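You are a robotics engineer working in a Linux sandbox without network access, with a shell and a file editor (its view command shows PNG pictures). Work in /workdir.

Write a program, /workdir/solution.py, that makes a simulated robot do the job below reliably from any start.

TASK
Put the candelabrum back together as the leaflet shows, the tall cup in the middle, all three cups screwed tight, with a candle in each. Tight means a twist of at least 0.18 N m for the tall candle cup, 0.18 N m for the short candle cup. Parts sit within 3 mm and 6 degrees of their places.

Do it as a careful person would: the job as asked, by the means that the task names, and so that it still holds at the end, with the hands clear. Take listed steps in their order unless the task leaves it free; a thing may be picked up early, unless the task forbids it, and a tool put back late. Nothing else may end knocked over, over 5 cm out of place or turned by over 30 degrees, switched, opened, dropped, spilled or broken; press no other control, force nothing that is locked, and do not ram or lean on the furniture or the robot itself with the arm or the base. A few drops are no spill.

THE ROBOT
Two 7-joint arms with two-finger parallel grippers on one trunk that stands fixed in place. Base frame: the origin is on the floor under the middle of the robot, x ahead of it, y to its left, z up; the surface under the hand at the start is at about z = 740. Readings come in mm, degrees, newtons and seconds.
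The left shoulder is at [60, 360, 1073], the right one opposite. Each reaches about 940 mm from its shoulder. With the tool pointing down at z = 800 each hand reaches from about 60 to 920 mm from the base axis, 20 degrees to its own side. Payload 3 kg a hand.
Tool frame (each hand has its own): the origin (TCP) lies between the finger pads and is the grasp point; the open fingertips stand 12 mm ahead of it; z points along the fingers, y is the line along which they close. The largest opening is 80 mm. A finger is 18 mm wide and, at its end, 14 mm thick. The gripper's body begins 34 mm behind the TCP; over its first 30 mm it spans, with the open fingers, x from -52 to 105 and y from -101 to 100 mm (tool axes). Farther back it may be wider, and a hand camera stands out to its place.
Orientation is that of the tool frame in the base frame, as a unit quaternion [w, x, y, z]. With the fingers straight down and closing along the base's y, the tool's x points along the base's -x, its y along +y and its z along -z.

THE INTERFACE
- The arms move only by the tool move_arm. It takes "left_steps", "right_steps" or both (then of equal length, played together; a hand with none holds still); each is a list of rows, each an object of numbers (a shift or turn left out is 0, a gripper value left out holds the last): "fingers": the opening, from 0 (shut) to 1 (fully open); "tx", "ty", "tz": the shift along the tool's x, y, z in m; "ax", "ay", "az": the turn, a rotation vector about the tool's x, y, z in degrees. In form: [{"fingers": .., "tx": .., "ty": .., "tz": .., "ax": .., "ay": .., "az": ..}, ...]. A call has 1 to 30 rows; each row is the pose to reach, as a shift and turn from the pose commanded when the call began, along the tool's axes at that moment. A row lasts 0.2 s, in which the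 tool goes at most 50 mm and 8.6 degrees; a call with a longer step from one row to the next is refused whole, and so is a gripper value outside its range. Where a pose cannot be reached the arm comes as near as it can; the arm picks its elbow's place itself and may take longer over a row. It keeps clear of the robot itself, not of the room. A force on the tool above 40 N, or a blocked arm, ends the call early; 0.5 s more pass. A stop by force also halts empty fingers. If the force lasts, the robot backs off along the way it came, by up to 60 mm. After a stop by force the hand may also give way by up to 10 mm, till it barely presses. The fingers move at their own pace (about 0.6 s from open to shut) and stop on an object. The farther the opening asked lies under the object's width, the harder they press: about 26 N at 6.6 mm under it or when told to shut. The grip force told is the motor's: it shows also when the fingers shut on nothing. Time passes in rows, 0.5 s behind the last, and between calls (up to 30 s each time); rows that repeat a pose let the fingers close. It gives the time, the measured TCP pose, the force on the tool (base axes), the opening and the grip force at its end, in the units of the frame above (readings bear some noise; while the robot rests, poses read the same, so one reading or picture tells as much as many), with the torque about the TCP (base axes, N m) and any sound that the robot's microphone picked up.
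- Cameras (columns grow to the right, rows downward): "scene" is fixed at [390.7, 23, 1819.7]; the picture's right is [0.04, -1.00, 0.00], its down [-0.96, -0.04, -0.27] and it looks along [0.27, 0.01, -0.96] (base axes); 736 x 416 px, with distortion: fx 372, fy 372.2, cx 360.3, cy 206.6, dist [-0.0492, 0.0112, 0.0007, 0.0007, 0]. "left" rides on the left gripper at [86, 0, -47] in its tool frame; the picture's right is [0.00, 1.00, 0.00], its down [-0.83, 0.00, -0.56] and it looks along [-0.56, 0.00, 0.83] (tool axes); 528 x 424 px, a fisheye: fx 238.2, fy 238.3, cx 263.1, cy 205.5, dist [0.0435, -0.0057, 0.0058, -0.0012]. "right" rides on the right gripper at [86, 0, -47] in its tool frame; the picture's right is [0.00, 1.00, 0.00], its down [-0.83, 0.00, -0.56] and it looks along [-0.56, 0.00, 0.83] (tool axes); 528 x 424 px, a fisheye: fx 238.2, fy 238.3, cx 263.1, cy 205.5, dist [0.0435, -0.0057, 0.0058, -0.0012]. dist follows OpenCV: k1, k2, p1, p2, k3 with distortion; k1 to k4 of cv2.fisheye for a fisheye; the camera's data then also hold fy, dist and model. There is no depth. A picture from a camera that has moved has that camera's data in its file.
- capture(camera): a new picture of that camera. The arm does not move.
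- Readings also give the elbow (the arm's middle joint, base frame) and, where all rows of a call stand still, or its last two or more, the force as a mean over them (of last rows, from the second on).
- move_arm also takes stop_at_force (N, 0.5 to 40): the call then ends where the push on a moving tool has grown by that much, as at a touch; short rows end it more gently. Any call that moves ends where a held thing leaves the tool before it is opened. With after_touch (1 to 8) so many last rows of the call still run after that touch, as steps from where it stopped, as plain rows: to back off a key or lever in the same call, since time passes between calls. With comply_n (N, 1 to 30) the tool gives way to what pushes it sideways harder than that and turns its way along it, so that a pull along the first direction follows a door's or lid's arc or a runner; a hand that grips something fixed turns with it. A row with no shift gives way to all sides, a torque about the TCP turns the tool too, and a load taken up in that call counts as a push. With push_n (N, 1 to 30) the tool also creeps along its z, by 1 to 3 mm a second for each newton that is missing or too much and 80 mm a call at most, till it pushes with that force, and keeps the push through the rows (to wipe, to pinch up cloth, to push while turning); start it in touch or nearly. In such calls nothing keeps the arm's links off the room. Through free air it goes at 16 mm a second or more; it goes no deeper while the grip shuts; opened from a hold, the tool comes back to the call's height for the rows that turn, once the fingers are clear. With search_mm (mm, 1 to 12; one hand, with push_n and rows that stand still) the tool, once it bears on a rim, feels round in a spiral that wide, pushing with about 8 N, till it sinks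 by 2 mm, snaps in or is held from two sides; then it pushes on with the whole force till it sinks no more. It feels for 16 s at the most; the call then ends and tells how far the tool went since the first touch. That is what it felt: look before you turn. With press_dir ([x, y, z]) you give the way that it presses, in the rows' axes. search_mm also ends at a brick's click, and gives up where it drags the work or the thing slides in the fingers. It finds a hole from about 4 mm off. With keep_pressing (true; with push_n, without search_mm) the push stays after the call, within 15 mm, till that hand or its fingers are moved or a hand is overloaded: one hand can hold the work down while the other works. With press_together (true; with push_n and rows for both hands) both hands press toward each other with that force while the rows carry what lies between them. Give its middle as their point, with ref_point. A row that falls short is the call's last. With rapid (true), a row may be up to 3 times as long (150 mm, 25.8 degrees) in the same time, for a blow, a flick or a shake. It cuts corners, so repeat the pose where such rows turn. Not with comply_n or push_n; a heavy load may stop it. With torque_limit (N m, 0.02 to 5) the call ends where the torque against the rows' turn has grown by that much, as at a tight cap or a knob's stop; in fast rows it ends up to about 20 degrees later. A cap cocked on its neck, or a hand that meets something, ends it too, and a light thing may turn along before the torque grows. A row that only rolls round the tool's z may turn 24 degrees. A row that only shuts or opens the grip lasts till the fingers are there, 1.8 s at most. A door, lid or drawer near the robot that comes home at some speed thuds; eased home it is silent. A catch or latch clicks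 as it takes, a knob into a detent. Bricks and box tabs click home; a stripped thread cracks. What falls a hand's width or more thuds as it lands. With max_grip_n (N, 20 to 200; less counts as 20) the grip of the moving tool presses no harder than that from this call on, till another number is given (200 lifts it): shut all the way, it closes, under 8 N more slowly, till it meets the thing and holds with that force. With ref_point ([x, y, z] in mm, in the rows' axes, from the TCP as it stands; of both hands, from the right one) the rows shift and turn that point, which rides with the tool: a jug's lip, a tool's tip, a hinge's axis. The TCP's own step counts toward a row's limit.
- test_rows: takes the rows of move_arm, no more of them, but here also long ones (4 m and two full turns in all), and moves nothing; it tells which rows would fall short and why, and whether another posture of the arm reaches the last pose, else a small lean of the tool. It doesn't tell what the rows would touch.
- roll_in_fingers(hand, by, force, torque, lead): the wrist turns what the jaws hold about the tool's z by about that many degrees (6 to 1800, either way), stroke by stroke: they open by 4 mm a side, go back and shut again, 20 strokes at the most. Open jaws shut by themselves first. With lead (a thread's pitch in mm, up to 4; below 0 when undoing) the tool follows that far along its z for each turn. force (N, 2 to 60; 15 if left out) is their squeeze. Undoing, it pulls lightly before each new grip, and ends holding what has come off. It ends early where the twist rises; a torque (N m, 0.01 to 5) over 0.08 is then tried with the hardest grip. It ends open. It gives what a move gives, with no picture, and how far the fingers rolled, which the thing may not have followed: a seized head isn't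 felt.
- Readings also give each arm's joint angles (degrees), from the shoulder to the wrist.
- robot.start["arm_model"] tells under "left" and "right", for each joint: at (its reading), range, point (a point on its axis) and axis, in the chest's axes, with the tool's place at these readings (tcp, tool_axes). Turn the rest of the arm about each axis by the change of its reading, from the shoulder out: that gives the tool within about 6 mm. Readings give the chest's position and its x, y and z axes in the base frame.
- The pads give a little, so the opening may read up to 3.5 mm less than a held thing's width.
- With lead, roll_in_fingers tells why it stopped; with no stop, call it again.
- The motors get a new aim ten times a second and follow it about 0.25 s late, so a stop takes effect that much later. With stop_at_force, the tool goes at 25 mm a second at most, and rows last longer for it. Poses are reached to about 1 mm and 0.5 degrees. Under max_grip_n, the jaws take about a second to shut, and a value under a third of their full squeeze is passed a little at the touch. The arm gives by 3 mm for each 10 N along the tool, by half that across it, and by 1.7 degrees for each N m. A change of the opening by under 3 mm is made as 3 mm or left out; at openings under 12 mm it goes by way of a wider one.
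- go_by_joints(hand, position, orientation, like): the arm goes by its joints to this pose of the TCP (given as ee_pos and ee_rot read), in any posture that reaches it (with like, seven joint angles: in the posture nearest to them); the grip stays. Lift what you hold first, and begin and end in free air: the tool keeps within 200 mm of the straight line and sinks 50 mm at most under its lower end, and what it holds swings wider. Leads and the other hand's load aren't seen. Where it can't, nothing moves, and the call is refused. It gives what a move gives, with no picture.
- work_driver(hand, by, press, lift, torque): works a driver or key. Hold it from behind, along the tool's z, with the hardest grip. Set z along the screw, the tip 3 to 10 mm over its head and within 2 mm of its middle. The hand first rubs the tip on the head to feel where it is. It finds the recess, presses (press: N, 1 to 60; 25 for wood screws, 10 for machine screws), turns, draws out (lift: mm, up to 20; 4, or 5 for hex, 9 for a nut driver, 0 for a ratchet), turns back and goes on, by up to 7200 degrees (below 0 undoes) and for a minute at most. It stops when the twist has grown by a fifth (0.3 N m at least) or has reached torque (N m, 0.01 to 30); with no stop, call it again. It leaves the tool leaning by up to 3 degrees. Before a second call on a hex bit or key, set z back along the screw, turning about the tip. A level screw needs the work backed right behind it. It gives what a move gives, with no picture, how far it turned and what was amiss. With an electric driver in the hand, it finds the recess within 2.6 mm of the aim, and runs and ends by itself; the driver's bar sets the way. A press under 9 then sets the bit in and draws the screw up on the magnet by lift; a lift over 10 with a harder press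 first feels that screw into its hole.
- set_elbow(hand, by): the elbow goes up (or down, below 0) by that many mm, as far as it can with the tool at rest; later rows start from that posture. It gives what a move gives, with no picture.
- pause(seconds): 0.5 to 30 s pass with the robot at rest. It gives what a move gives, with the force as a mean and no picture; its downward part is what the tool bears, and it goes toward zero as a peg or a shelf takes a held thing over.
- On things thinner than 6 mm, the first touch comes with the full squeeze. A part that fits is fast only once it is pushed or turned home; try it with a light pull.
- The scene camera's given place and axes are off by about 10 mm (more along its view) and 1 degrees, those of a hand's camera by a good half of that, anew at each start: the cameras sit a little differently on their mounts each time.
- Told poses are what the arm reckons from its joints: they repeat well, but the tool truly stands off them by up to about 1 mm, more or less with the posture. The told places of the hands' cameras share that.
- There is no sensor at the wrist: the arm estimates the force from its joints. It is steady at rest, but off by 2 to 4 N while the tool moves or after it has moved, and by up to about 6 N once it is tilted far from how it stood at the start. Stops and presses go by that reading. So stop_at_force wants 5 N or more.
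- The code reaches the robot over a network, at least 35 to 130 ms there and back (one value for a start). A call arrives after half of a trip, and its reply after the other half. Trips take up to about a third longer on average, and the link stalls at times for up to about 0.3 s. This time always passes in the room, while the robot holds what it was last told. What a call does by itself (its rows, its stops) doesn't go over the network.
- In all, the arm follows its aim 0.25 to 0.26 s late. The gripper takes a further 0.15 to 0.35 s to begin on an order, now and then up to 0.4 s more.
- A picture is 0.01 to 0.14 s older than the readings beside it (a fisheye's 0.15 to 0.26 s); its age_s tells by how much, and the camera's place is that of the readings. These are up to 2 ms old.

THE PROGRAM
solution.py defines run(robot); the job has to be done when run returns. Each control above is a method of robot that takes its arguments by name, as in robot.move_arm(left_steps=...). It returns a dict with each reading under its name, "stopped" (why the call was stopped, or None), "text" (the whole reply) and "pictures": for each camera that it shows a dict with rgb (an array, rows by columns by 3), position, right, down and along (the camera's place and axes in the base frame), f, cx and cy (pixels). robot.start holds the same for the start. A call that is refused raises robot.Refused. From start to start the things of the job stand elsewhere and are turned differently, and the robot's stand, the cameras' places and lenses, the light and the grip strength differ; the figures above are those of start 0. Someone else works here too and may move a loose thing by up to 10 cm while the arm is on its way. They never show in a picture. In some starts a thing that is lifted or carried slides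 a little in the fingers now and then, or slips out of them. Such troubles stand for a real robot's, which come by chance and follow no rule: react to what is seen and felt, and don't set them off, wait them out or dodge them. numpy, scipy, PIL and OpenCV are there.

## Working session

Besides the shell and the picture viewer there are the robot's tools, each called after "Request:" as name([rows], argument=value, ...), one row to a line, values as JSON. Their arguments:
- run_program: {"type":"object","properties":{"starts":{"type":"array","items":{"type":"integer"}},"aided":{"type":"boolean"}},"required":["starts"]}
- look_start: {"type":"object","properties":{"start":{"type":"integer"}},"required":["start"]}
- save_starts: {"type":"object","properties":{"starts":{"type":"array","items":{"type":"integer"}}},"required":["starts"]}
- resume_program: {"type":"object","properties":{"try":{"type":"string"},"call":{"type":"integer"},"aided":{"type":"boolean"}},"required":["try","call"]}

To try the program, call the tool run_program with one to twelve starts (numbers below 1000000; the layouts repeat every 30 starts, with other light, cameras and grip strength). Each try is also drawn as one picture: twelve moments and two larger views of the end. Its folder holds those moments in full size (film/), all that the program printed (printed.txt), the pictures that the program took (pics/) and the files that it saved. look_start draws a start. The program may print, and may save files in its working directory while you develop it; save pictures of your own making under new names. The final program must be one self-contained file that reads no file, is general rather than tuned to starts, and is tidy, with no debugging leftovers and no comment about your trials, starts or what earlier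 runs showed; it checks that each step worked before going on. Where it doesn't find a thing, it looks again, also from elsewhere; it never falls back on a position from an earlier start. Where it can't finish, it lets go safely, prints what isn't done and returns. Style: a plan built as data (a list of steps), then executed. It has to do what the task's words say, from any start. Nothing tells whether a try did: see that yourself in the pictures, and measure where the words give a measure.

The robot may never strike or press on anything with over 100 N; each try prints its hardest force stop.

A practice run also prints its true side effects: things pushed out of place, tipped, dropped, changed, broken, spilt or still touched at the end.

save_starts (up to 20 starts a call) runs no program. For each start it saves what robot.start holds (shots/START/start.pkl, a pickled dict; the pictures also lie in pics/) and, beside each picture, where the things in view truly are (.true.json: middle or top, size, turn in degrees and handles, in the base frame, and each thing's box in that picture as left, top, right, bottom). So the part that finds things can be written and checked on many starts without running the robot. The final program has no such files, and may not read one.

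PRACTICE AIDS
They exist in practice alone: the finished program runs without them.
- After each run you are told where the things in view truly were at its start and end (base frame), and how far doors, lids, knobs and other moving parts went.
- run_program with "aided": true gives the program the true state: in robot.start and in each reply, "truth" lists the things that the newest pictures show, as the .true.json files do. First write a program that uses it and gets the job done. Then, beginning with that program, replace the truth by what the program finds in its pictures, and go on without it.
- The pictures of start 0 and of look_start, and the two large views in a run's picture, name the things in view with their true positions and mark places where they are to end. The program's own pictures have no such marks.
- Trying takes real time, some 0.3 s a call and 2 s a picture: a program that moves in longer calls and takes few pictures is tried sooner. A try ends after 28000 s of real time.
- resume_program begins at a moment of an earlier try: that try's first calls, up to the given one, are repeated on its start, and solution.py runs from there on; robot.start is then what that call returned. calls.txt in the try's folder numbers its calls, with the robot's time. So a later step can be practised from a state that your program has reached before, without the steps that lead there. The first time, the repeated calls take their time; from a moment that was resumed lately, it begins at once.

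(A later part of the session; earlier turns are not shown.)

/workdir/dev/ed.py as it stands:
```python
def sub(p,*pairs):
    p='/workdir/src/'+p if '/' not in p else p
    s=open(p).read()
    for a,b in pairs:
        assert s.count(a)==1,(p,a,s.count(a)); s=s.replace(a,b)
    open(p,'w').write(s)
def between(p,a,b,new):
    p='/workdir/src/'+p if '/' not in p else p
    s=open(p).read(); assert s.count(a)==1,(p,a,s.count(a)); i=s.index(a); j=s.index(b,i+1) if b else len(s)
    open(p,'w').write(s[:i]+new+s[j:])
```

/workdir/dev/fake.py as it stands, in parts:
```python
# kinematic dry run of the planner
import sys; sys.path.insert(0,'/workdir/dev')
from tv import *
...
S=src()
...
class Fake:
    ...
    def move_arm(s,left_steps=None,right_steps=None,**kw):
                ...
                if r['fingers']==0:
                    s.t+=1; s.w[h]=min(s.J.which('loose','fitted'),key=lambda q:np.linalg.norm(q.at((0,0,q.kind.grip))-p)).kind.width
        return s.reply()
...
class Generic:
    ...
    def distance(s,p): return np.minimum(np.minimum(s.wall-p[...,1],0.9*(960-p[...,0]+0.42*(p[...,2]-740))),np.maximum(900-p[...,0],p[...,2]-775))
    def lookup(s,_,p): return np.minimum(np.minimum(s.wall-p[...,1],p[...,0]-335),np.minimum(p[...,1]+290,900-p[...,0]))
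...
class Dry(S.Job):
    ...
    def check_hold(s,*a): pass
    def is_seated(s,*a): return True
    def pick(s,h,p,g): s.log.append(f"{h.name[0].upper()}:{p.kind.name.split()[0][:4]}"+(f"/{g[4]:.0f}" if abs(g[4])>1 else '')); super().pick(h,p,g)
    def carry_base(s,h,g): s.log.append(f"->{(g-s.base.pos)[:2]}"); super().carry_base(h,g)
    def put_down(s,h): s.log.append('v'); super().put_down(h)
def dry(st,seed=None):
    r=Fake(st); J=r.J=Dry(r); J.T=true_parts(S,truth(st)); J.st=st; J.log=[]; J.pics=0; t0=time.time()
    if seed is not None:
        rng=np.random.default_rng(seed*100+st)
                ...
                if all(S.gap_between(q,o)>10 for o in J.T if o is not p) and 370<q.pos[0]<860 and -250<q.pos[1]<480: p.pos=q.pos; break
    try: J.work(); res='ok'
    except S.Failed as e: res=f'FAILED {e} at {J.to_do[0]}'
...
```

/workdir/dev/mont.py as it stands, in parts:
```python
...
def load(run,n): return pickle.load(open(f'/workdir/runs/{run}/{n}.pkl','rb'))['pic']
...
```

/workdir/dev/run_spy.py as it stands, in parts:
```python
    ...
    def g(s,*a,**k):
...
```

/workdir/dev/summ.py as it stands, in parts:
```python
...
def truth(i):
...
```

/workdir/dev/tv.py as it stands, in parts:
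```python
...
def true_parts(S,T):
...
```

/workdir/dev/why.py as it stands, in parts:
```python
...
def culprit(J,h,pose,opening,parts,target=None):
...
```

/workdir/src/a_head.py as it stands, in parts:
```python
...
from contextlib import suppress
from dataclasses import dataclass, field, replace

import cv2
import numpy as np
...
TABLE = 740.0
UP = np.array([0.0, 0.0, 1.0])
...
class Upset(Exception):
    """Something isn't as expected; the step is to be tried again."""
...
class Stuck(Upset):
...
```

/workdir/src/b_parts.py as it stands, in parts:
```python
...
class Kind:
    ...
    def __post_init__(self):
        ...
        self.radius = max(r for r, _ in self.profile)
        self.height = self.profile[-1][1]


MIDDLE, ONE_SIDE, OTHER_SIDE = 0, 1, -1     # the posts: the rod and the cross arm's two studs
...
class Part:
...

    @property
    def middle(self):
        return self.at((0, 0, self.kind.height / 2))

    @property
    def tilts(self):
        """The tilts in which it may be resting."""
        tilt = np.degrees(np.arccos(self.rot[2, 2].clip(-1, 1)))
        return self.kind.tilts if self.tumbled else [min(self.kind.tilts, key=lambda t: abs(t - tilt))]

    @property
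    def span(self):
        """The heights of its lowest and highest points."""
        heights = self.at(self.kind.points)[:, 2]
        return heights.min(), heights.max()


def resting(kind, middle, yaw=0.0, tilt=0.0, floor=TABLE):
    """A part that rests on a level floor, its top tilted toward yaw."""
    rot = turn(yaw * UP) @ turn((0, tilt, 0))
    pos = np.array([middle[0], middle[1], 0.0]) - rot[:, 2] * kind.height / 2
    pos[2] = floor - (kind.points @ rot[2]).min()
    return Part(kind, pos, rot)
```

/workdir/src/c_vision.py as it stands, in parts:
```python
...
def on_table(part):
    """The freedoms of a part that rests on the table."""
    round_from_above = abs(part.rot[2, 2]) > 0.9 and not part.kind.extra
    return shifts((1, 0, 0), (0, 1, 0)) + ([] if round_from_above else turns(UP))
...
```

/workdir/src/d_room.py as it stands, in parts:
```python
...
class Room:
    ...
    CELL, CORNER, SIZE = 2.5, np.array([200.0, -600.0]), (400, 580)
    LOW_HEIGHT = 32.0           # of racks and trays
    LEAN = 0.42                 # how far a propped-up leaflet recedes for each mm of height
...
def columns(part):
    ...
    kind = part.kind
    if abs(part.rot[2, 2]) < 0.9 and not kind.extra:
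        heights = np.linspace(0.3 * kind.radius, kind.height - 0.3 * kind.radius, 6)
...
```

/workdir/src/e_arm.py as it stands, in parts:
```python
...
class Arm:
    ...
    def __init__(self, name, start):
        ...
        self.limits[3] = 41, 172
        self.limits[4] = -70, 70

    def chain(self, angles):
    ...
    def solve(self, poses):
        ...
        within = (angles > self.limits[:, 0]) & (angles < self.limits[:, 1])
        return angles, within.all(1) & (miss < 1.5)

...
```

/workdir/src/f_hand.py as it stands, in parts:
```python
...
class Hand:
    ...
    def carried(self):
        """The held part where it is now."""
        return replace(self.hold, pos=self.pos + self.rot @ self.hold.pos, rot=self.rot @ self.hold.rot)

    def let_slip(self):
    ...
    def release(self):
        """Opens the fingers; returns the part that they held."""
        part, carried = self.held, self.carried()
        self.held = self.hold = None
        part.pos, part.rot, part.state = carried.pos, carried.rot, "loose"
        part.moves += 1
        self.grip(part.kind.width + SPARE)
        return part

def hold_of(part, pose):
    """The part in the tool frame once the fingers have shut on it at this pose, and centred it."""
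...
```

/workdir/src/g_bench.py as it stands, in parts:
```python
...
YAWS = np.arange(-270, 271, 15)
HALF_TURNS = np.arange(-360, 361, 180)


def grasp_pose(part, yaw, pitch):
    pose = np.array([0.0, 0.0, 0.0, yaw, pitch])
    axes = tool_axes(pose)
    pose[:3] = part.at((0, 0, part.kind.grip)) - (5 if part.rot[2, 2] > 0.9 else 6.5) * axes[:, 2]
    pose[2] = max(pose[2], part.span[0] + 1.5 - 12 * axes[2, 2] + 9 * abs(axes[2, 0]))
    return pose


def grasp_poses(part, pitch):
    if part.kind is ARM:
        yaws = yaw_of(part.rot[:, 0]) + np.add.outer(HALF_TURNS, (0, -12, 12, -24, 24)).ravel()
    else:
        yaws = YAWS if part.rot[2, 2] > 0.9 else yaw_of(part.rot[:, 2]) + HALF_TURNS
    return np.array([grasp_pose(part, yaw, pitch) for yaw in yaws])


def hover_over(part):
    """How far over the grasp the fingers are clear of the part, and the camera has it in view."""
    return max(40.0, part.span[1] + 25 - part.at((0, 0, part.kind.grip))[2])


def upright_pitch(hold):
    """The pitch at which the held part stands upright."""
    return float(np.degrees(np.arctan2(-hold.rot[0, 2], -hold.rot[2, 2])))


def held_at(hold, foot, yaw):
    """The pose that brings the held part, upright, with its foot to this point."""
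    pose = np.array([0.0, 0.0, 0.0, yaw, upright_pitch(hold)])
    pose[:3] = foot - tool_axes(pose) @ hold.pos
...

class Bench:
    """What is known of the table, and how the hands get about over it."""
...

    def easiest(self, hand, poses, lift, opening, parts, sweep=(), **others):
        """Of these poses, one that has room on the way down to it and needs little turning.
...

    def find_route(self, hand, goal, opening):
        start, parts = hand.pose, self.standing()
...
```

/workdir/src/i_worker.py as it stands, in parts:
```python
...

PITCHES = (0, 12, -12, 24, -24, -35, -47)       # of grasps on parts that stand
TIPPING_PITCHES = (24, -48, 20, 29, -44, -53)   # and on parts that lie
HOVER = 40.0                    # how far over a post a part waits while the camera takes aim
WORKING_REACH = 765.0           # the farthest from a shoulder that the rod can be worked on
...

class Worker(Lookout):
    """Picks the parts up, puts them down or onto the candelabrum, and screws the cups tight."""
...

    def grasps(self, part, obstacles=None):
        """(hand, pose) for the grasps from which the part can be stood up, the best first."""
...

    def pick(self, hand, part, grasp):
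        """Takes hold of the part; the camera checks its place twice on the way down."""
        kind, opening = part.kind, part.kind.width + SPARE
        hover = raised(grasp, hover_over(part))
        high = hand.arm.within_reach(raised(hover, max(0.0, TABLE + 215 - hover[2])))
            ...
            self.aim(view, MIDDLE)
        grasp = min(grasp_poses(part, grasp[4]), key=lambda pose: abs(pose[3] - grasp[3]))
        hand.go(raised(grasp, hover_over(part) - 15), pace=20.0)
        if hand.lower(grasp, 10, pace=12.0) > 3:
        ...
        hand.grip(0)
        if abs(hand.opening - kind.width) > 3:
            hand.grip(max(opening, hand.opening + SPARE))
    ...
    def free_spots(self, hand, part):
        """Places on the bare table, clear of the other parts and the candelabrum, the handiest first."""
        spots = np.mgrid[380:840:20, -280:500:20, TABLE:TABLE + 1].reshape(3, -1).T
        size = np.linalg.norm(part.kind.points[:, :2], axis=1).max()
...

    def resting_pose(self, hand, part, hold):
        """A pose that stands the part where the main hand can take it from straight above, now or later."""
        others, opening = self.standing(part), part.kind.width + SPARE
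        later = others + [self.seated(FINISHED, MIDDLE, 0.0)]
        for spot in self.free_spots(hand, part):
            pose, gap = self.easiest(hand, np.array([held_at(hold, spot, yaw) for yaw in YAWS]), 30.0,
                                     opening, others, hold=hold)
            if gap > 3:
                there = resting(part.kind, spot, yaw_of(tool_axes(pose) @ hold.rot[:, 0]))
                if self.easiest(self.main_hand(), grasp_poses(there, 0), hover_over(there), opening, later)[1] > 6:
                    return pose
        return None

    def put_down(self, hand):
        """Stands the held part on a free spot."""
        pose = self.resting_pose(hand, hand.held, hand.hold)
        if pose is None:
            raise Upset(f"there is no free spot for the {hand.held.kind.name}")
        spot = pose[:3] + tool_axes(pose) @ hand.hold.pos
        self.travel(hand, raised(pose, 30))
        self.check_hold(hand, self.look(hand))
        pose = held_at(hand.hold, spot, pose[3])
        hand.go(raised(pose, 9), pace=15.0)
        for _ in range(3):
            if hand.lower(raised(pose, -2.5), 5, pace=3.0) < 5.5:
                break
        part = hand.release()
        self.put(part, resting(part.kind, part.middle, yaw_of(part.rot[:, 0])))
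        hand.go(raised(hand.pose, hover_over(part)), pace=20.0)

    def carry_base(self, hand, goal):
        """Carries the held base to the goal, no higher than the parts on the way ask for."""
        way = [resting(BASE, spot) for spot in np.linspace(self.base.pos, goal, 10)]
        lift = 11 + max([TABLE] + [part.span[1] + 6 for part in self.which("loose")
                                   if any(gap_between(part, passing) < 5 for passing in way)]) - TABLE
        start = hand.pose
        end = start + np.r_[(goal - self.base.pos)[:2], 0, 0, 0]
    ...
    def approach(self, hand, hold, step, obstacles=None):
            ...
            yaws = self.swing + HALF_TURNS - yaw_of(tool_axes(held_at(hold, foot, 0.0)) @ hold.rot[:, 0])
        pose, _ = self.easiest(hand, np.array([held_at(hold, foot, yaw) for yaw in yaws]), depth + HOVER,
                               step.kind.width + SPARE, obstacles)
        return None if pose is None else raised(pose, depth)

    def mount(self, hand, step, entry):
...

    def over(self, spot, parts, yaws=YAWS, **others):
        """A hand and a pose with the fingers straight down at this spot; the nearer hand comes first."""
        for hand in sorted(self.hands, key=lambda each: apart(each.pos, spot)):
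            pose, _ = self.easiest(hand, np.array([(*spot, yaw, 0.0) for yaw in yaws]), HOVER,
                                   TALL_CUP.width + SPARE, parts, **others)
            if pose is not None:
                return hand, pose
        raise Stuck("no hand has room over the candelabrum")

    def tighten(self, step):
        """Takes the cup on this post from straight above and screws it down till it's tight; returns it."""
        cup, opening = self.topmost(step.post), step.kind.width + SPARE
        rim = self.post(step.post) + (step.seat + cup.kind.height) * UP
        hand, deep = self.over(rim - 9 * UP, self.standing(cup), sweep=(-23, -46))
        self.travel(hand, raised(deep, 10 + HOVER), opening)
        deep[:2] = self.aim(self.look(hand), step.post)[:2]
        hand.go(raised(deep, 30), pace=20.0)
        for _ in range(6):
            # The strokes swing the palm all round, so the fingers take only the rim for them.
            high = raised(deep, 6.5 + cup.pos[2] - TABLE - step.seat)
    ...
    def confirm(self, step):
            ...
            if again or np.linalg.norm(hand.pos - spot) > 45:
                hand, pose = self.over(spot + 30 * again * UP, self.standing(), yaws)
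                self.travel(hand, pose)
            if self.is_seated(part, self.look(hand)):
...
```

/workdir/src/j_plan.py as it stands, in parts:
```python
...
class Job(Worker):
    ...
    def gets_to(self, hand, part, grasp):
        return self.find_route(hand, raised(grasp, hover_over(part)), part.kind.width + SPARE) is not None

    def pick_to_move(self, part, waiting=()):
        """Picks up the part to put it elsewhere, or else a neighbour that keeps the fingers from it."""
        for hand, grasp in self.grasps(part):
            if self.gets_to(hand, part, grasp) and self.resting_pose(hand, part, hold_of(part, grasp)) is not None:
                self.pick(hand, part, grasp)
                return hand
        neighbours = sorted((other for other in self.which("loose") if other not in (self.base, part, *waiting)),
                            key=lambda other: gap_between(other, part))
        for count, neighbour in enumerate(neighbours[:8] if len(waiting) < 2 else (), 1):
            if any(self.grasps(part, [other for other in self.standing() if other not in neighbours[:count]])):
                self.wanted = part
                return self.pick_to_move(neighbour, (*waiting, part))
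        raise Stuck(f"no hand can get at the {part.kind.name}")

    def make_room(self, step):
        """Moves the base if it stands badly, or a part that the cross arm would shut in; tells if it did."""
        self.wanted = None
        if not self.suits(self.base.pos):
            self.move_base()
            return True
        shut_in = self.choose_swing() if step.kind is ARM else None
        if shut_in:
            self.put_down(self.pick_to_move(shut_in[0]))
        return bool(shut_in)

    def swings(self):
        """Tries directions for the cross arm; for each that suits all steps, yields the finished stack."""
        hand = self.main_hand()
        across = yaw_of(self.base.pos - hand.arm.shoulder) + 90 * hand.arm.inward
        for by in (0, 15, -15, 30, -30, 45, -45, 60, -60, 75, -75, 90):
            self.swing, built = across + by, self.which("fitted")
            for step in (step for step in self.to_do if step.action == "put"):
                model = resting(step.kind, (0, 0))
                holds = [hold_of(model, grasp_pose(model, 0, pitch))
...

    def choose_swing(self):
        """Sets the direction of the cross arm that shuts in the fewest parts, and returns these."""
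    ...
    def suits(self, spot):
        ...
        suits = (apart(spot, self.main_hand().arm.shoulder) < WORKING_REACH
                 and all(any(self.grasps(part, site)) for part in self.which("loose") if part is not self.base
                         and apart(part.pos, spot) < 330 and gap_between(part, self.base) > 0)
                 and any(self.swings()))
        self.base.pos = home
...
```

View /workdir/out/a.png

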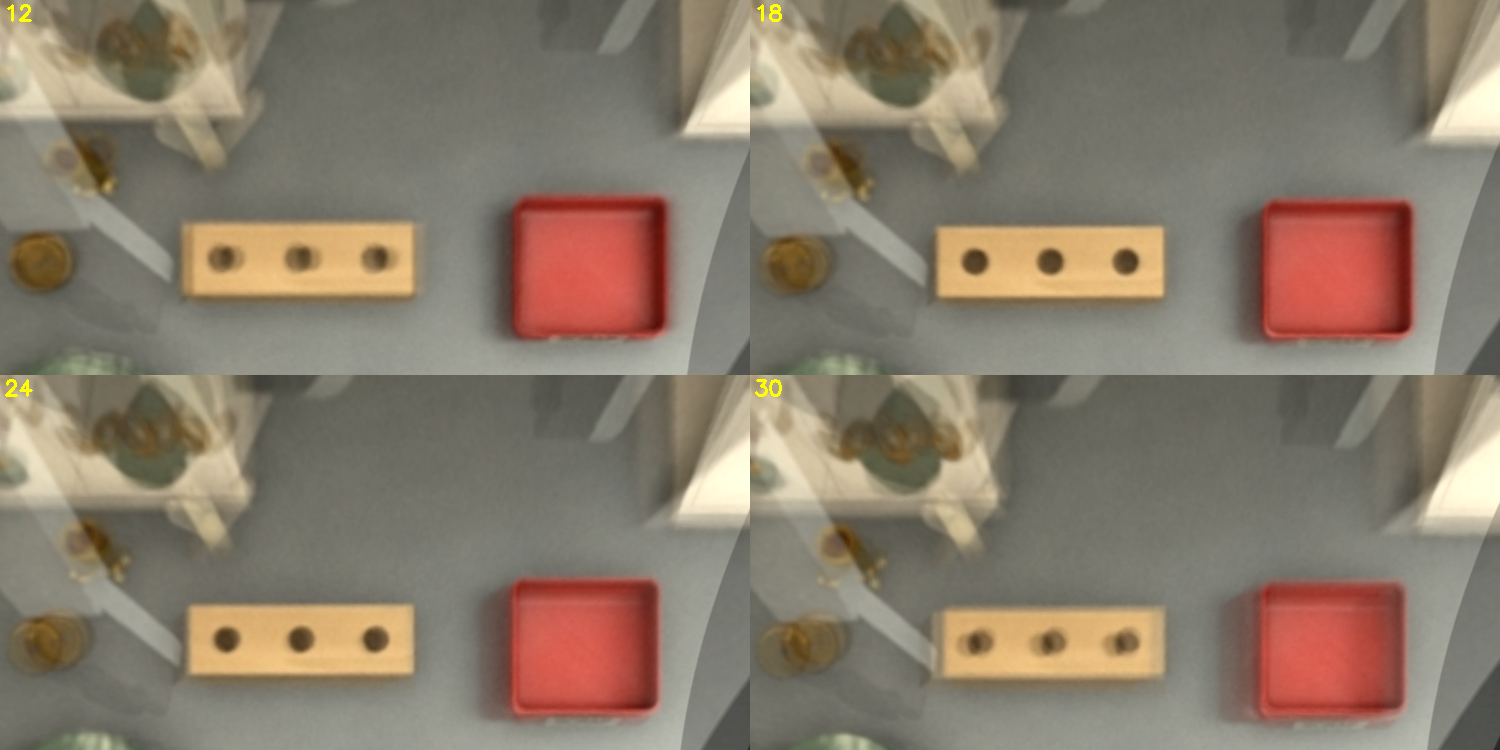

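```bash
cd /workdir; cp -r src /tmp/src_a; cat > /tmp/e.py <<'E'
import sys; sys.path.insert(0,'/workdir/dev')
from ed import *
sub('d_room.py',('LOW_HEIGHT = 32.0','LOW_HEIGHT = 22.0'))
sub('b_parts.py',('''        self.height = self.profile[-1][1]
''','''        self.height = self.profile[-1][1]
        self.tipping = np.degrees(np.arctan2(self.profile[0][0], 0.55 * self.height))
'''),
('''    @property
    def tilts(self):
        """The tilts in which it may be resting."""
        tilt = np.degrees(np.arccos(self.rot[2, 2].clip(-1, 1)))
        return self.kind.tilts if self.tumbled else [min(self.kind.tilts, key=lambda t: abs(t - tilt))]
''','''    @property
    def tilt(self):
        return np.degrees(np.arccos(self.rot[2, 2].clip(-1, 1)))

    @property
    def stands(self):
        return self.tilt < 25

    @property
    def tilts(self):
        """The tilts in which it may be resting."""
        return self.kind.tilts if self.tumbled else [min(self.kind.tilts, key=lambda t: abs(t - self.tilt))]
'''),
('''        return heights.min(), heights.max()
''','''        return heights.min(), heights.max()

    def riding(self, pos, rot):
        """A copy of a part that is placed in the tool frame, for the tool at this place."""
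        return replace(self, pos=pos + rot @ self.pos, rot=rot @ self.rot)
'''),
('''    return Part(kind, pos, rot)
''','''    return Part(kind, pos, rot)


def settled(part):
    """How the part comes to rest when it's let go on the table."""
    if part.tilt < 45:
        return resting(part.kind, part.pos, yaw_of(part.rot[:, 0]))
    return resting(part.kind, part.middle, yaw_of(part.rot[:, 2]), max(part.kind.tilts))
'''))
sub('c_vision.py',('round_from_above = abs(part.rot[2, 2]) > 0.9 and not part.kind.extra','round_from_above = part.stands and not part.kind.extra'))
sub('d_room.py',('if abs(part.rot[2, 2]) < 0.9 and not kind.extra:','if not part.stands and not kind.extra:'))
sub('e_arm.py',('''        self.limits[4] = -70, 70
''','''        self.limits[4] = -110, 110
        self.limits[6] += 7, -7
'''),
('''        return angles, within.all(1) & (miss < 1.5)''','''        wrist_steady = (np.abs(angles[:, 4]) < 70) | (angles[:, 5] > 20)
        return angles, within.all(1) & wrist_steady & (miss < 1.5)'''))
sub('f_hand.py',('''        return replace(self.hold, pos=self.pos + self.rot @ self.hold.pos, rot=self.rot @ self.hold.rot)
''','''        return self.hold.riding(self.pos, self.rot)
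'''),
('''        part, carried = self.held, self.carried()
''','''        part, carried, opening = self.held, self.carried(), opening_for(self.hold)
'''),('self.grip(part.kind.width + SPARE)','self.grip(opening)'))
between('f_hand.py','def hold_of(',None,'''def by_ends(hold):
    return abs(hold.rot[1, 2]) > 0.7


def width_of(hold):
    return hold.kind.height if by_ends(hold) else hold.kind.width


def opening_for(hold):
    return min(80.0, width_of(hold) + SPARE)


def hold_of(part, pose):
    """The part in the tool frame once the fingers have shut on it at this pose, and centred it."""
    axes = tool_axes(pose)
    hold = replace(part, pos=(part.pos - pose[:3]) @ axes, rot=axes.T @ part.rot, state="held")
    hold.pos[1] -= hold.middle[1]
    return hold


''')
between('g_bench.py','def grasp_pose(','def hover_over(','''def grasp_pose(part, yaw, pitch):
    pose = np.array([0.0, 0.0, 0.0, yaw, pitch])
    axes = tool_axes(pose)
    aim = part.middle if by_ends(hold_of(part, pose)) else part.at((0, 0, part.kind.grip))
    pose[:3] = aim - (5 if part.stands else 6.5) * axes[:, 2]
    pose[2] = max(pose[2], part.span[0] + 1.5 - 12 * axes[2, 2] + 9 * abs(axes[2, 0]))
    return pose


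def grasp_sets(part):
    """Sets of like poses that take the part, the most useful first.

    A part that lies is best taken aslant, to be stood up. Else it's taken from above, by its sides or ends.
    """
    if part.stands:
        yaws = YAWS
        if part.kind is ARM:
            yaws = yaw_of(part.rot[:, 0]) + np.add.outer(HALF_TURNS, np.arange(-36, 37, 12)).ravel()
        sets = [(yaws, pitch) for pitch in PITCHES]
    else:
        to_top = yaw_of(part.rot[:, 2])
        sets = [(to_top + HALF_TURNS[int(pitch > 0)::2], pitch) for pitch in TIPPING_PITCHES]
        sets += [(to_top + by + HALF_TURNS, pitch) for by in ((0, 90) if part.tilt > 75 else (0,))
                 for pitch in PITCHES[:6]]
    for yaws, pitch in sets:
        yield np.array([grasp_pose(part, yaw, pitch) for yaw in yaws])


''')
sub('g_bench.py',('''HALF_TURNS = np.arange(-360, 361, 180)
''','''HALF_TURNS = np.arange(-360, 361, 180)
PITCHES = (0, 12, -12, 24, -24, -35, -30, -47)  # of grasps on parts that stand
TIPPING_PITCHES = (24, -48, 20, 29, -44, -53)   # and of those that stand a lying part up
'''),
('''    """The pitch at which the held part stands upright."""
    return float(np.degrees(np.arctan2(-hold.rot[0, 2], -hold.rot[2, 2])))
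''','''    """The pitch at which the held part stands upright; held by its ends, it never does."""
    return 180.0 if by_ends(hold) else float(np.degrees(np.arctan2(-hold.rot[0, 2], -hold.rot[2, 2])))


def resting_pitches(part, hold):
    """The pitches at which the held part may be let go: upright, so that it falls upright, or as it lay."""
    upright = upright_pitch(hold)
    pitches = [pitch for pitch in dict.fromkeys(np.clip(upright, (-72, -55, -44), (48, 29, 24)))
               if abs(pitch - upright) < 0.7 * part.kind.tipping]
    if not part.stands:
        pitches.append(0.0 if by_ends(hold) else upright - np.sign(upright) * max(part.kind.tilts))
    return pitches
'''),
('''class Bench:''','''def set_down_at(hold, spot, yaw, pitch):
    """The pose at which the held part touches the table with its middle over this spot."""
    pose = np.array([0.0, 0.0, 0.0, yaw, pitch])
    there = hold.riding(np.zeros(3), tool_axes(pose))
    pose[:3] = *(spot - there.middle)[:2], TABLE - there.span[0]
    return pose


class Bench:'''))
between('g_bench.py','    def easiest(','    def find_route(','''    def easy(self, hand, poses, lift, opening, parts, sweep=(), **others):
        """Those of the poses that have room on the way down to them, each with its least clearance.

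        They also have room to turn by the angles of the sweep. Roomy ones that need little turning come first.
        """
        ways = [raised(poses, lift * share) for share in (0.0, 0.4, 1.0)] + [poses + (0, 0, 0, by, 0) for by in sweep]
        gaps = self.clearance(hand, np.vstack(ways), opening, parts, **others).reshape(len(ways), -1).min(0)
        turning = (np.abs(poses[:, 3] - hand.pose[3])
                   + 0.5 * np.abs(poses[:, 3] - yaw_of(poses[0, :3] - hand.arm.shoulder)))
        return [(poses[index], gaps[index]) for index in np.argsort(turning / 22 - np.minimum(gaps, 18))
                if gaps[index] > 1]

    def routes(self, hand, start, goal):
        """Ways from start to goal: up, across and down, some with a halt to turn the wrist."""
        if apart(start, goal) < 25:
            yield [goal]
        shoulder = hand.arm.shoulder
        in_front = shoulder + 480 * heading(20 * hand.arm.inward)
        lowest = TABLE + 100 + (hand.hold.at(hand.hold.kind.points)[:, 2].max() if hand.held else 0)
        for height in np.arange(max(start[2], goal[2], lowest), 1135, 30):
            for kept in (1, 0) if max(abs(start[4]), abs(goal[4])) > 22 else (1,):      # the share of the pitch
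                ends = [hand.arm.within_reach(np.r_[pose[:2], height, pose[3], kept * pose[4]])
                        for pose in (start, goal)]
                up, down = ([] if kept else [raised(pose, min(45, height - pose[2]))] for pose in (start, goal))
                yield [*up, *ends, *down, goal]
                for halt in ((start + goal) / 2, in_front):
                    halts = [hand.arm.within_reach(np.r_[
                        halt[:2], height, end[3] + yaw_of(halt[:3] - shoulder) - yaw_of(end[:3] - shoulder), end[4]])
                        for end in ends]
                    yield [*up, ends[0], *halts, ends[1], *down, goal]

''')
sub('i_worker.py',('''PITCHES = (0, 12, -12, 24, -24, -35, -47)       # of grasps on parts that stand
TIPPING_PITCHES = (24, -48, 20, 29, -44, -53)   # and on parts that lie
''',''))
between('i_worker.py','    def grasps(','    def pick(','''    def grasps(self, part, obstacles=None, sets=None):
        """(hand, pose) for the grasps that have room, the best first; of so many sets at most."""
        obstacles = [other for other in (self.standing() if obstacles is None else obstacles) if other is not part]
        tight = []
        for poses in islice(grasp_sets(part), sets):
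            for hand in (self.main_hand(), self.other(self.main_hand())):
                for pose, gap in self.easy(hand, poses, hover_over(part), opening_for(hold_of(part, poses[0])),
                                           obstacles, target=part)[:1]:
                    if gap > 5:
                        yield hand, pose
                    else:
                        tight.append((hand, pose))
        yield from tight

''')
sub('a_head.py',('from dataclasses import dataclass, field, replace\n','from dataclasses import dataclass, field, replace\nfrom itertools import islice\n'))
sub('i_worker.py',('''        kind, opening = part.kind, part.kind.width + SPARE
        hover''','''        kind, opening = part.kind, opening_for(hold_of(part, grasp))
        hover'''),
('''        grasp = min(grasp_poses(part, grasp[4]), key=lambda pose: abs(pose[3] - grasp[3]))
''','''        grasp = min(np.vstack(list(grasp_sets(part))), key=lambda pose: np.abs(pose - grasp)[3:].sum())
'''),
('if abs(hand.opening - kind.width) > 3:','if abs(hand.opening - width_of(hold)) > 3:'),
('np.mgrid[380:840:20,','np.mgrid[400:840:20,'))
between('i_worker.py','    def resting_pose(','    def carry_base(','''    def resting_pose(self, hand, part, hold):
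        """A pose that sets the part where it's easy to take again, now or beside the finished candelabrum."""
        others = self.standing(part)
        later = others + [self.seated(FINISHED, MIDDLE, 0.0)]
        spots = list(self.free_spots(hand, part))
        for pitch in resting_pitches(part, hold):
            for spot in spots:
                poses = np.array([set_down_at(hold, spot, yaw, pitch) for yaw in YAWS[::2]])
                for pose, gap in self.easy(hand, poses, 30.0, opening_for(hold), others, hold=hold):
                    there = settled(hold.riding(pose[:3], tool_axes(pose)))
                    if gap > 3 and any(taker is self.main_hand() or not there.stands
                                       for taker, _ in self.grasps(there, later, sets=1)):
                        return pose
                    if there.stands and not part.kind.extra:
                        break
        return None

    def put_down(self, hand):
        """Sets the held part on a free spot."""
        pose = self.resting_pose(hand, hand.held, hand.hold)
        if pose is None:
            raise Upset(f"there is no free spot for the {hand.held.kind.name}")
        spot = hand.hold.riding(pose[:3], tool_axes(pose)).middle
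        self.travel(hand, raised(pose, 30))
        self.check_hold(hand, self.look(hand))
        pitch = min(resting_pitches(hand.held, hand.hold), key=lambda pitch: abs(pitch - pose[4]), default=pose[4])
        pose = set_down_at(hand.hold, spot, pose[3], pitch if abs(pitch - pose[4]) < 20 else pose[4])
        hand.go(raised(pose, 9), pace=15.0)
        for _ in range(3):
            if hand.lower(raised(pose, -2.5), 5, pace=3.0) < 5.5:
                break
        part = hand.release()
        self.put(part, settled(part))
        hand.go(raised(hand.pose, hover_over(part)), pace=20.0)

''')
sub('i_worker.py',('''        pose, _ = self.easiest(hand, np.array([held_at(hold, foot, yaw) for yaw in yaws]), depth + HOVER,
                               step.kind.width + SPARE, obstacles)
        return None if pose is None else raised(pose, depth)
''','''        easy = self.easy(hand, np.array([held_at(hold, foot, yaw) for yaw in yaws]), depth + HOVER,
                         opening_for(hold), obstacles)
        return raised(easy[0][0], depth) if easy else None
'''))
between('i_worker.py','    def over(','        self.travel(hand, raised(deep, 10 + HOVER), opening)','''    def over(self, spot, parts, yaws=YAWS, **others):
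        """(hand, pose) for the fingers straight down at this spot; the nearer hand comes first."""
        for hand in sorted(self.hands, key=lambda each: apart(each.pos, spot)):
            for pose, _ in self.easy(hand, np.array([(*spot, yaw, 0.0) for yaw in yaws]), HOVER,
                                     TALL_CUP.width + SPARE, parts, **others):
                yield hand, pose

    def cup_grasps(self, step, parts):
        """(hand, pose) for the grasps from which the step's cup can be screwed down."""
        rim = self.post(step.post) + (step.seat + step.kind.height) * UP
        if self.room.distance(raised(np.r_[rim, 0, 0], 40)[:3]) > 120:
            yield from self.over(rim - 9 * UP, [part for part in parts if apart(part.pos, rim) > 5 or part.kind is ARM],
                                 sweep=(-23, -46))

    def tighten(self, step):
        """Takes the cup on this post from straight above and screws it down till it's tight; returns it."""
        cup, opening = self.topmost(step.post), step.kind.width + SPARE
        hand, deep = first(self.cup_grasps(step, self.standing()), f"to turn the {cup.kind.name}")
''')
sub('i_worker.py',('self.room.distance(raised(np.r_[rim, 0, 0], 40)[:3])','self.room.distance(rim + 40 * UP)'),
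('''                hand, pose = self.over(spot + 30 * again * UP, self.standing(), yaws)
''','''                hand, pose = first(self.over(spot + 30 * again * UP, self.standing(), yaws), "over the candelabrum")
'''),
('''class Worker(Lookout):''','''def first(ways, purpose):
    for way in ways:
        return way
    raise Stuck(f"no hand has room {purpose}")


class Worker(Lookout):'''))
sub('j_plan.py',('''        return self.find_route(hand, raised(grasp, hover_over(part)), part.kind.width + SPARE) is not None''',
'''        return self.find_route(hand, raised(grasp, hover_over(part)), opening_for(hold_of(part, grasp))) is not None'''))
between('j_plan.py','    def pick_to_move(','    def make_room(','''    def pick_to_move(self, part, waiting=()):
        """Picks up the part to put it elsewhere, or else a neighbour that keeps the hands from it."""
        for hand, grasp in self.moving_grasps(part):
            self.pick(hand, part, grasp)
            return hand
        blockers = self.blockers(part, waiting) if len(waiting) < 2 else []
        if not blockers:
            raise Stuck(f"no hand can get at the {part.kind.name}")
        self.wanted = part
        return self.pick_to_move(min(blockers, key=lambda other: not any(self.grasps(other))), (*waiting, part))

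    def moving_grasps(self, part):
        """The grasps that a hand can get to, and from which it can set the part elsewhere."""
        for hand, grasp in self.grasps(part):
            if self.gets_to(hand, part, grasp) and self.resting_pose(hand, part, hold_of(part, grasp)) is not None:
                yield hand, grasp

    def blockers(self, part, waiting):
        """As few neighbours as will let a hand at the part once they are gone."""
        everything = self.parts
        gone = sorted((other for other in self.which("loose") if other not in (self.base, part, *waiting)
                       and gap_between(other, part) < 200), key=lambda other: -gap_between(other, part))
        for stays in [None, *gone]:
            self.parts = [other for other in everything if other not in gone or other is stays]
            free = any(self.moving_grasps(part))
            self.parts = everything
            if free:
                gone = [other for other in gone if other is not stays]
            elif stays is None:
                return []
        return gone

''')
between('j_plan.py','            for step in (step for step in self.to_do if step.action == "put"):','    def choose_swing(','''            for step in self.to_do:
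                model = resting(step.kind, (0, 0))
                holds = [hold_of(model, grasp_pose(model, 0, pitch))
                         for pitch in ((0, 12) if step.kind is CANDLE else (0,))]
                if step.action == "tighten":
                    if not any(self.cup_grasps(step, built)):
                        break
                    built.pop()
                elif all(self.approach(hand, hold, step, built) is None for hold in holds):
                    break
                built.append(self.seated(step.kind, step.post, step.seat))
            else:
                yield built

''')
sub('j_plan.py',('''                 and all(any(self.grasps(part, site)) for part in self.which("loose") if part is not self.base
                         and apart(part.pos, spot) < 330 and gap_between(part, self.base) > 0)
''','''                 and all(any(self.grasps(part, site)) or not any(self.grasps(part, []))
                         for part in self.which("loose") if part is not self.base
                         and apart(part.pos, spot) < 330 and gap_between(part, self.base) > 0)
'''))
sub('/workdir/dev/fake.py',('''s.t+=1; s.w[h]=min(s.J.which('loose','fitted'),key=lambda q:np.linalg.norm(q.at((0,0,q.kind.grip))-p)).kind.width''',
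'''s.t+=1; s.w[h]=S.width_of(S.hold_of(min(s.J.which('loose','fitted'),key=lambda q:min(np.linalg.norm(q.at((0,0,q.kind.grip))-p),np.linalg.norm(q.middle-p)+5)),pose))'''),
('''+(f"/{g[4]:.0f}" if abs(g[4])>1 else ''))''','''+(f"/{g[4]:.0f}" if abs(g[4])>1 else '')+'E'*S.by_ends(S.hold_of(p,g)))'''),
('''def put_down(s,h): s.log.append('v'); super().put_down(h)''','''def put_down(s,h): p=h.held; super().put_down(h); s.log.append('v' if p.stands else '_')'''))
sub('/workdir/dev/fake.py',("'E'*S.by_ends(S.hold_of(p,g))","'E'*int(S.by_ends(S.hold_of(p,g)))"))
E
python /tmp/e.py; grep -n "easiest\|grasp_poses\|rot\[2, 2\]" src/*.py; cat > dev/dry.sh <<'E'
#!/bin/bash
# usage: dry.sh starts...  (two processes)
export OMP_NUM_THREADS=1; cd /workdir
printf '%s\n' "$@" | xargs -P2 -I{} sh -c 'timeout 400 python dev/fake.py {} > out/dry_{}.txt 2>&1 || echo "{} TIMEOUT/ERR" >> out/dry_{}.txt'
for s in "$@"; do uniq -c out/dry_$s.txt | sed 's/^ *1 //' | cut -c1-260 | tail -${N:-7}; done
E
chmod +x dev/dry.sh; dev/dry.sh 4 5 6 7 8 11 15 18 19 20 21 22 26 0
```

```text
src/b_parts.py:106:        return np.degrees(np.arccos(self.rot[2, 2].clip(-1, 1)))
src/f_hand.py:34:        pitch = np.degrees(np.arctan2(rot[:, 2] @ heading(yaw), -rot[2, 2]))
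src/g_bench.py:46:    return 180.0 if by_ends(hold) else float(np.degrees(np.arctan2(-hold.rot[0, 2], -hold.rot[2, 2])))
4 FAILED it went wrong too often at put the tall candle cup (middle) t=400 calls=237 pics=69 resets=4 cpu=55 worst=(0, 0, [397.0, 498.0, 995.0, 75.0, -0.0]) swing=-103
     L:bell L:flut L:ruby L:bead L:cros L:spoo/12 L:drip/12 L:tall/12 _ L:tall _ L:tall _ L:tall _ L:tall _ L:tall _ L:tall _ L:tall _ L:tall _ L:tall _ L:tall _ L:tall _ L:tall _ L:tall _
5 ok t=778 calls=274 pics=72 resets=4 cpu=35 worst=(12, 2, [850.0, 14.0, 756.0, -180.0, -30.0]) swing=-114
     L:bell L:flut L:ruby L:bead L:cros L:spoo L:drip L:tall _ L:tall/24 v L:tall L:drip L:drip/-30 L:shor/12 L:shor L:cand/24 L:cand R:cand/12
     12 Trying again: there is no free way for the right hand.
6 FAILED it went wrong too often at put the tall candle cup (middle) t=244 calls=115 pics=34 resets=2 cpu=39 worst=(7, 2, [692.0, 327.0, 757.0, -120.0, -0.0]) swing=-149
     L:bell L:flut/12 L:ruby L:bead/12 L:cros L:spoo L:drip L:tall _ R:tall/24 v L:tall L:tall L:tall L:tall L:tall L:tall L:tall L:tall L:tall L:tall L:tall L:tall
7 ok t=765 calls=271 pics=71 resets=6 cpu=40 worst=(7, 3, [758.0, 610.0, 776.0, 75.0, 24.0]) swing=-15
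     L:marb ->[-150.  105.] L:bell L:flut/24 L:ruby L:bead/-24 L:cros/12 L:spoo/-24 L:drip L:tall/24 v L:tall L:drip L:drip L:shor L:shor L:cand L:cand L:cand
8 ok t=844 calls=316 pics=83 resets=7 cpu=96 worst=(-8, 3, [858.0, 119.0, 756.0, -45.0, 24.0]) swing=-112
     L:marb ->[-30.   0.] L:bell L:flut L:ruby L:bead L:cand v L:drip/24 v L:cros L:spoo L:drip L:tall/12 _ L:tall _ L:tall/24 v L:tall L:drip L:drip L:shor/12 L:shor L:cand/12 L:cand R:cand/12
Trying again: no hand can get at the candle.
11 FAILED no hand can get at the candle at put the cross arm (middle) t=173 calls=80 pics=21 resets=1 cpu=43 worst=(23, 2, [906.0, 394.0, 773.0, -150.0, -35.0]) swing=-98
     L:marb ->[ 0. 60.] L:bell L:flut L:ruby L:bead L:spoo/-35 v
15 ok t=792 calls=279 pics=72 resets=7 cpu=32 worst=(23, 2, [605.0, 231.0, 761.0, 30.0, 24.0]) swing=-120
     L:bell L:flut L:ruby L:bead L:cros L:spoo L:drip L:tall/12 _ R:tall/24 v L:tall L:drip L:drip L:shor L:shor R:cand/24 L:cand L:cand/24
   JOINT LIMIT left [ -8.2  10.9  46.7 153.1 -22.8  20.9 119.4] [361.   79.  833.9  60.    0. ]
      2    JOINT LIMIT left [  0.3  19.5  34.7 150.3 -39.7  17.3 131.9] [361.   79.  793.5  60.    0. ]
18 ok t=822 calls=288 pics=72 resets=10 cpu=34 worst=(26, 8, [476.0, 385.0, 962.0, 60.0, -0.0]) swing=-91
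     L:bell L:flut L:ruby L:bead L:cros L:spoo L:drip/-12 R:tall/24 v L:tall L:drip L:drip L:shor R:shor/-35 v L:shor L:cand L:cand R:cand/24
Trying again: no hand can get at the beaded collar.
19 FAILED no hand can get at the beaded collar at put the beaded collar (middle) t=115 calls=51 pics=12 resets=2 cpu=13 worst=(11, 2, [721.0, 344.0, 757.0, -15.0, 0.0]) swing=-107
     L:bell L:flut L:ruby
20 ok t=819 calls=292 pics=74 resets=9 cpu=31 worst=(5, 3, [706.0, 618.0, 757.0, 75.0, 24.0]) swing=-91
     L:bell L:flut L:ruby/24 L:bead L:cros L:spoo L:drip L:tall _ R:tall/24 v L:tall L:drip L:drip L:shor L:shor L:cand L:cand R:cand/-35 v L:cand
21 ok t=848 calls=312 pics=81 resets=8 cpu=62 worst=(14, 1, [661.0, 42.0, 794.0, 75.0, 0.0]) swing=-153
     L:bell L:flut L:ruby L:bead/-35 v L:bead L:cand/-35 v L:cros L:spoo L:drip/12 L:tall/-24E _ L:tall/24 v L:tall L:drip L:drip L:shor L:shor L:cand L:cand R:cand/-47 v L:cand
     13 Trying again: there is no free way for the left hand.
22 FAILED it went wrong too often at put the tall candle cup (middle) t=226 calls=107 pics=32 resets=1 cpu=30 worst=(13, 2, [744.0, 366.0, 755.0, -60.0, 12.0]) swing=-101
     L:bell/12 L:flut L:ruby L:bead/12 L:cros L:spoo L:drip/12 L:tall/12 _ L:tall
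Trying again: no hand can get at the cross arm.
26 FAILED no hand can get at the cross arm at put the cross arm (middle) t=151 calls=70 pics=18 resets=2 cpu=18 worst=(31, 8, [505.0, 343.0, 1100.0, -3.0, 0.0]) swing=-94
     L:marb ->[-60. -30.] L:bell/12 L:flut L:ruby L:bead
0 ok t=776 calls=276 pics=69 resets=10 cpu=23 worst=(13, 4, [806.0, 51.0, 755.0, 15.0, 12.0]) swing=-114
     L:bell L:flut L:ruby L:bead L:cros L:spoo/12 L:drip L:tall/24 v L:tall R:drip L:drip/12 L:shor L:shor L:cand L:cand R:cand/24
```

```bash
cd /workdir; export OMP_NUM_THREADS=1; cat >> dev/why.py <<'E'
E
cat > dev/dbg.py <<'E'
import sys; sys.path.insert(0,'/workdir/dev')
from top import *
class Stop(Exception): pass
def until(st,cond,seed=None):
    """dry-runs till cond(J) holds at the start of an advance, or an Upset comes"""
    r=Fake(st); J=r.J=Dry(r); J.T=true_parts(S,truth(st)); J.st=st; J.log=[]; J.pics=0
    if seed is not None: shake(J,seed)
    adv=J.advance
    def advance(step):
        if cond(J): raise Stop
        try: return adv(step)
        except S.Upset as e: print('upset',e); raise Stop
    J.advance=advance
    try: J.work()
    except Stop: pass
    print(st,' '.join(J.log)); return J
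def routes(J,h,goal,opening=46,n=8):
    start=h.pose; print('start',start,h.angles,culprit(J,h,start,opening,J.standing())[:3],'goal',goal,culprit(J,h,goal,opening,J.standing())[:3]); out=[]
    for route in J.routes(h,start,goal):
        P=S.between([start,*route]); g=J.clearance(h,P,opening,J.standing(),h.hold); k=g.argmin()
        out.append(((g<0).sum(),round(g.min()),k,len(P),P[k].round().tolist(),culprit(J,h,P[k],opening,J.standing())[:3]))
    for o in sorted(out,key=lambda o:o[0])[:n]: print('  ',o)
E
python - <<'E'
import sys; sys.path.insert(0,'/workdir/dev')
from ed import *
between('/workdir/dev/fake.py','    if seed is not None:','    try: J.work()','    if seed is not None: shake(J,seed)\n')
sub('/workdir/dev/fake.py',('def dry(','''def shake(J,seed):
    rng=np.random.default_rng(seed*100+J.st); f=f'/workdir/out/room{J.st}.pkl'; room=Generic()
    if os.path.exists(f): room=S.Room.__new__(S.Room); room.__dict__.update(pickle.load(open(f,'rb')))
    for p in [J.T[0],*rng.choice(J.T[1:],4,replace=False)]:
        for _ in range(50):
            q=S.replace(p,pos=p.pos+rng.uniform(40,100)*S.heading(rng.uniform(0,360)))
            if len(p.kind.tilts)>1 and rng.random()<0.5: q=S.resting(p.kind,q.pos,rng.uniform(0,360),rng.choice(p.kind.tilts))
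            if all(S.gap_between(q,o)>15 for o in J.T if o is not p) and 380<q.pos[0]<860 and room.lookup(room.edge,q.at(q.kind.points)).min()>35: p.pos,p.rot=q.pos,q.rot; break
def dry('''))
E
cat > /tmp/a.py <<'E'
from dbg import *
J=until(4,lambda J:J.log.count('_')==2); p=next(p for p in J.parts if p.kind is S.TALL_CUP); print(p.middle,S.yaw_of(p.rot[:,2]))
for h,g in list(J.grasps(p))[:30]: print(h.name,g,J.gets_to(h,p,g),J.resting_pose(h,p,S.hold_of(p,g)))
J=until(22,lambda J:False); routes(J,J.left,S.raised(J.resting_pose(J.left,J.left.held,J.left.hold),30))
E
cat > /tmp/b.py <<'E'
from dbg import *
J=until(6,lambda J:False); routes(J,J.right,S.PARKED['right'])
J=until(11,lambda J:False); p=max((p for p in J.parts if p.kind is S.CANDLE),key=lambda p:p.pos[0])
for h,g in list(J.grasps(p))[:30]: print(h.name,g,J.gets_to(h,p,g),J.resting_pose(h,p,S.hold_of(p,g)))
routes(J,h,S.raised(g,S.hover_over(p)))
E
export PYTHONPATH=dev; python /tmp/a.py > /tmp/1.txt 2>&1 & python /tmp/b.py > /tmp/2.txt 2>&1; wait; cat /tmp/1.txt /tmp/2.txt | cut -c1-250
```

```text
Traceback (most recent call last):
  File "/tmp/a.py", line 1, in <module>
    from dbg import *
  File "/workdir/dev/dbg.py", line 2, in <module>
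    from top import *
  File "/workdir/dev/top.py", line 2, in <module>
    from why import *
  File "/workdir/dev/why.py", line 2, in <module>
    from fake import *
  File "/workdir/dev/fake.py", line 3, in <module>
    from tv import *
  File "/workdir/dev/tv.py", line 2, in <module>
    from mont import mont
  File "/workdir/dev/mont.py", line 1, in <module>
    import pickle,cv2,glob,numpy as np,sys
ModuleNotFoundError: No module named 'cv2'
Traceback (most recent call last):
  File "/tmp/b.py", line 1, in <module>
    from dbg import *
  File "/workdir/dev/dbg.py", line 2, in <module>
    from top import *
  File "/workdir/dev/top.py", line 2, in <module>
    from why import *
  File "/workdir/dev/why.py", line 2, in <module>
    from fake import *
  File "/workdir/dev/fake.py", line 3, in <module>
    from tv import *
  File "/workdir/dev/tv.py", line 2, in <module>
    from mont import mont
  File "/workdir/dev/mont.py", line 1, in <module>
    import pickle,cv2,glob,numpy as np,sys
ModuleNotFoundError: No module named 'cv2'
```

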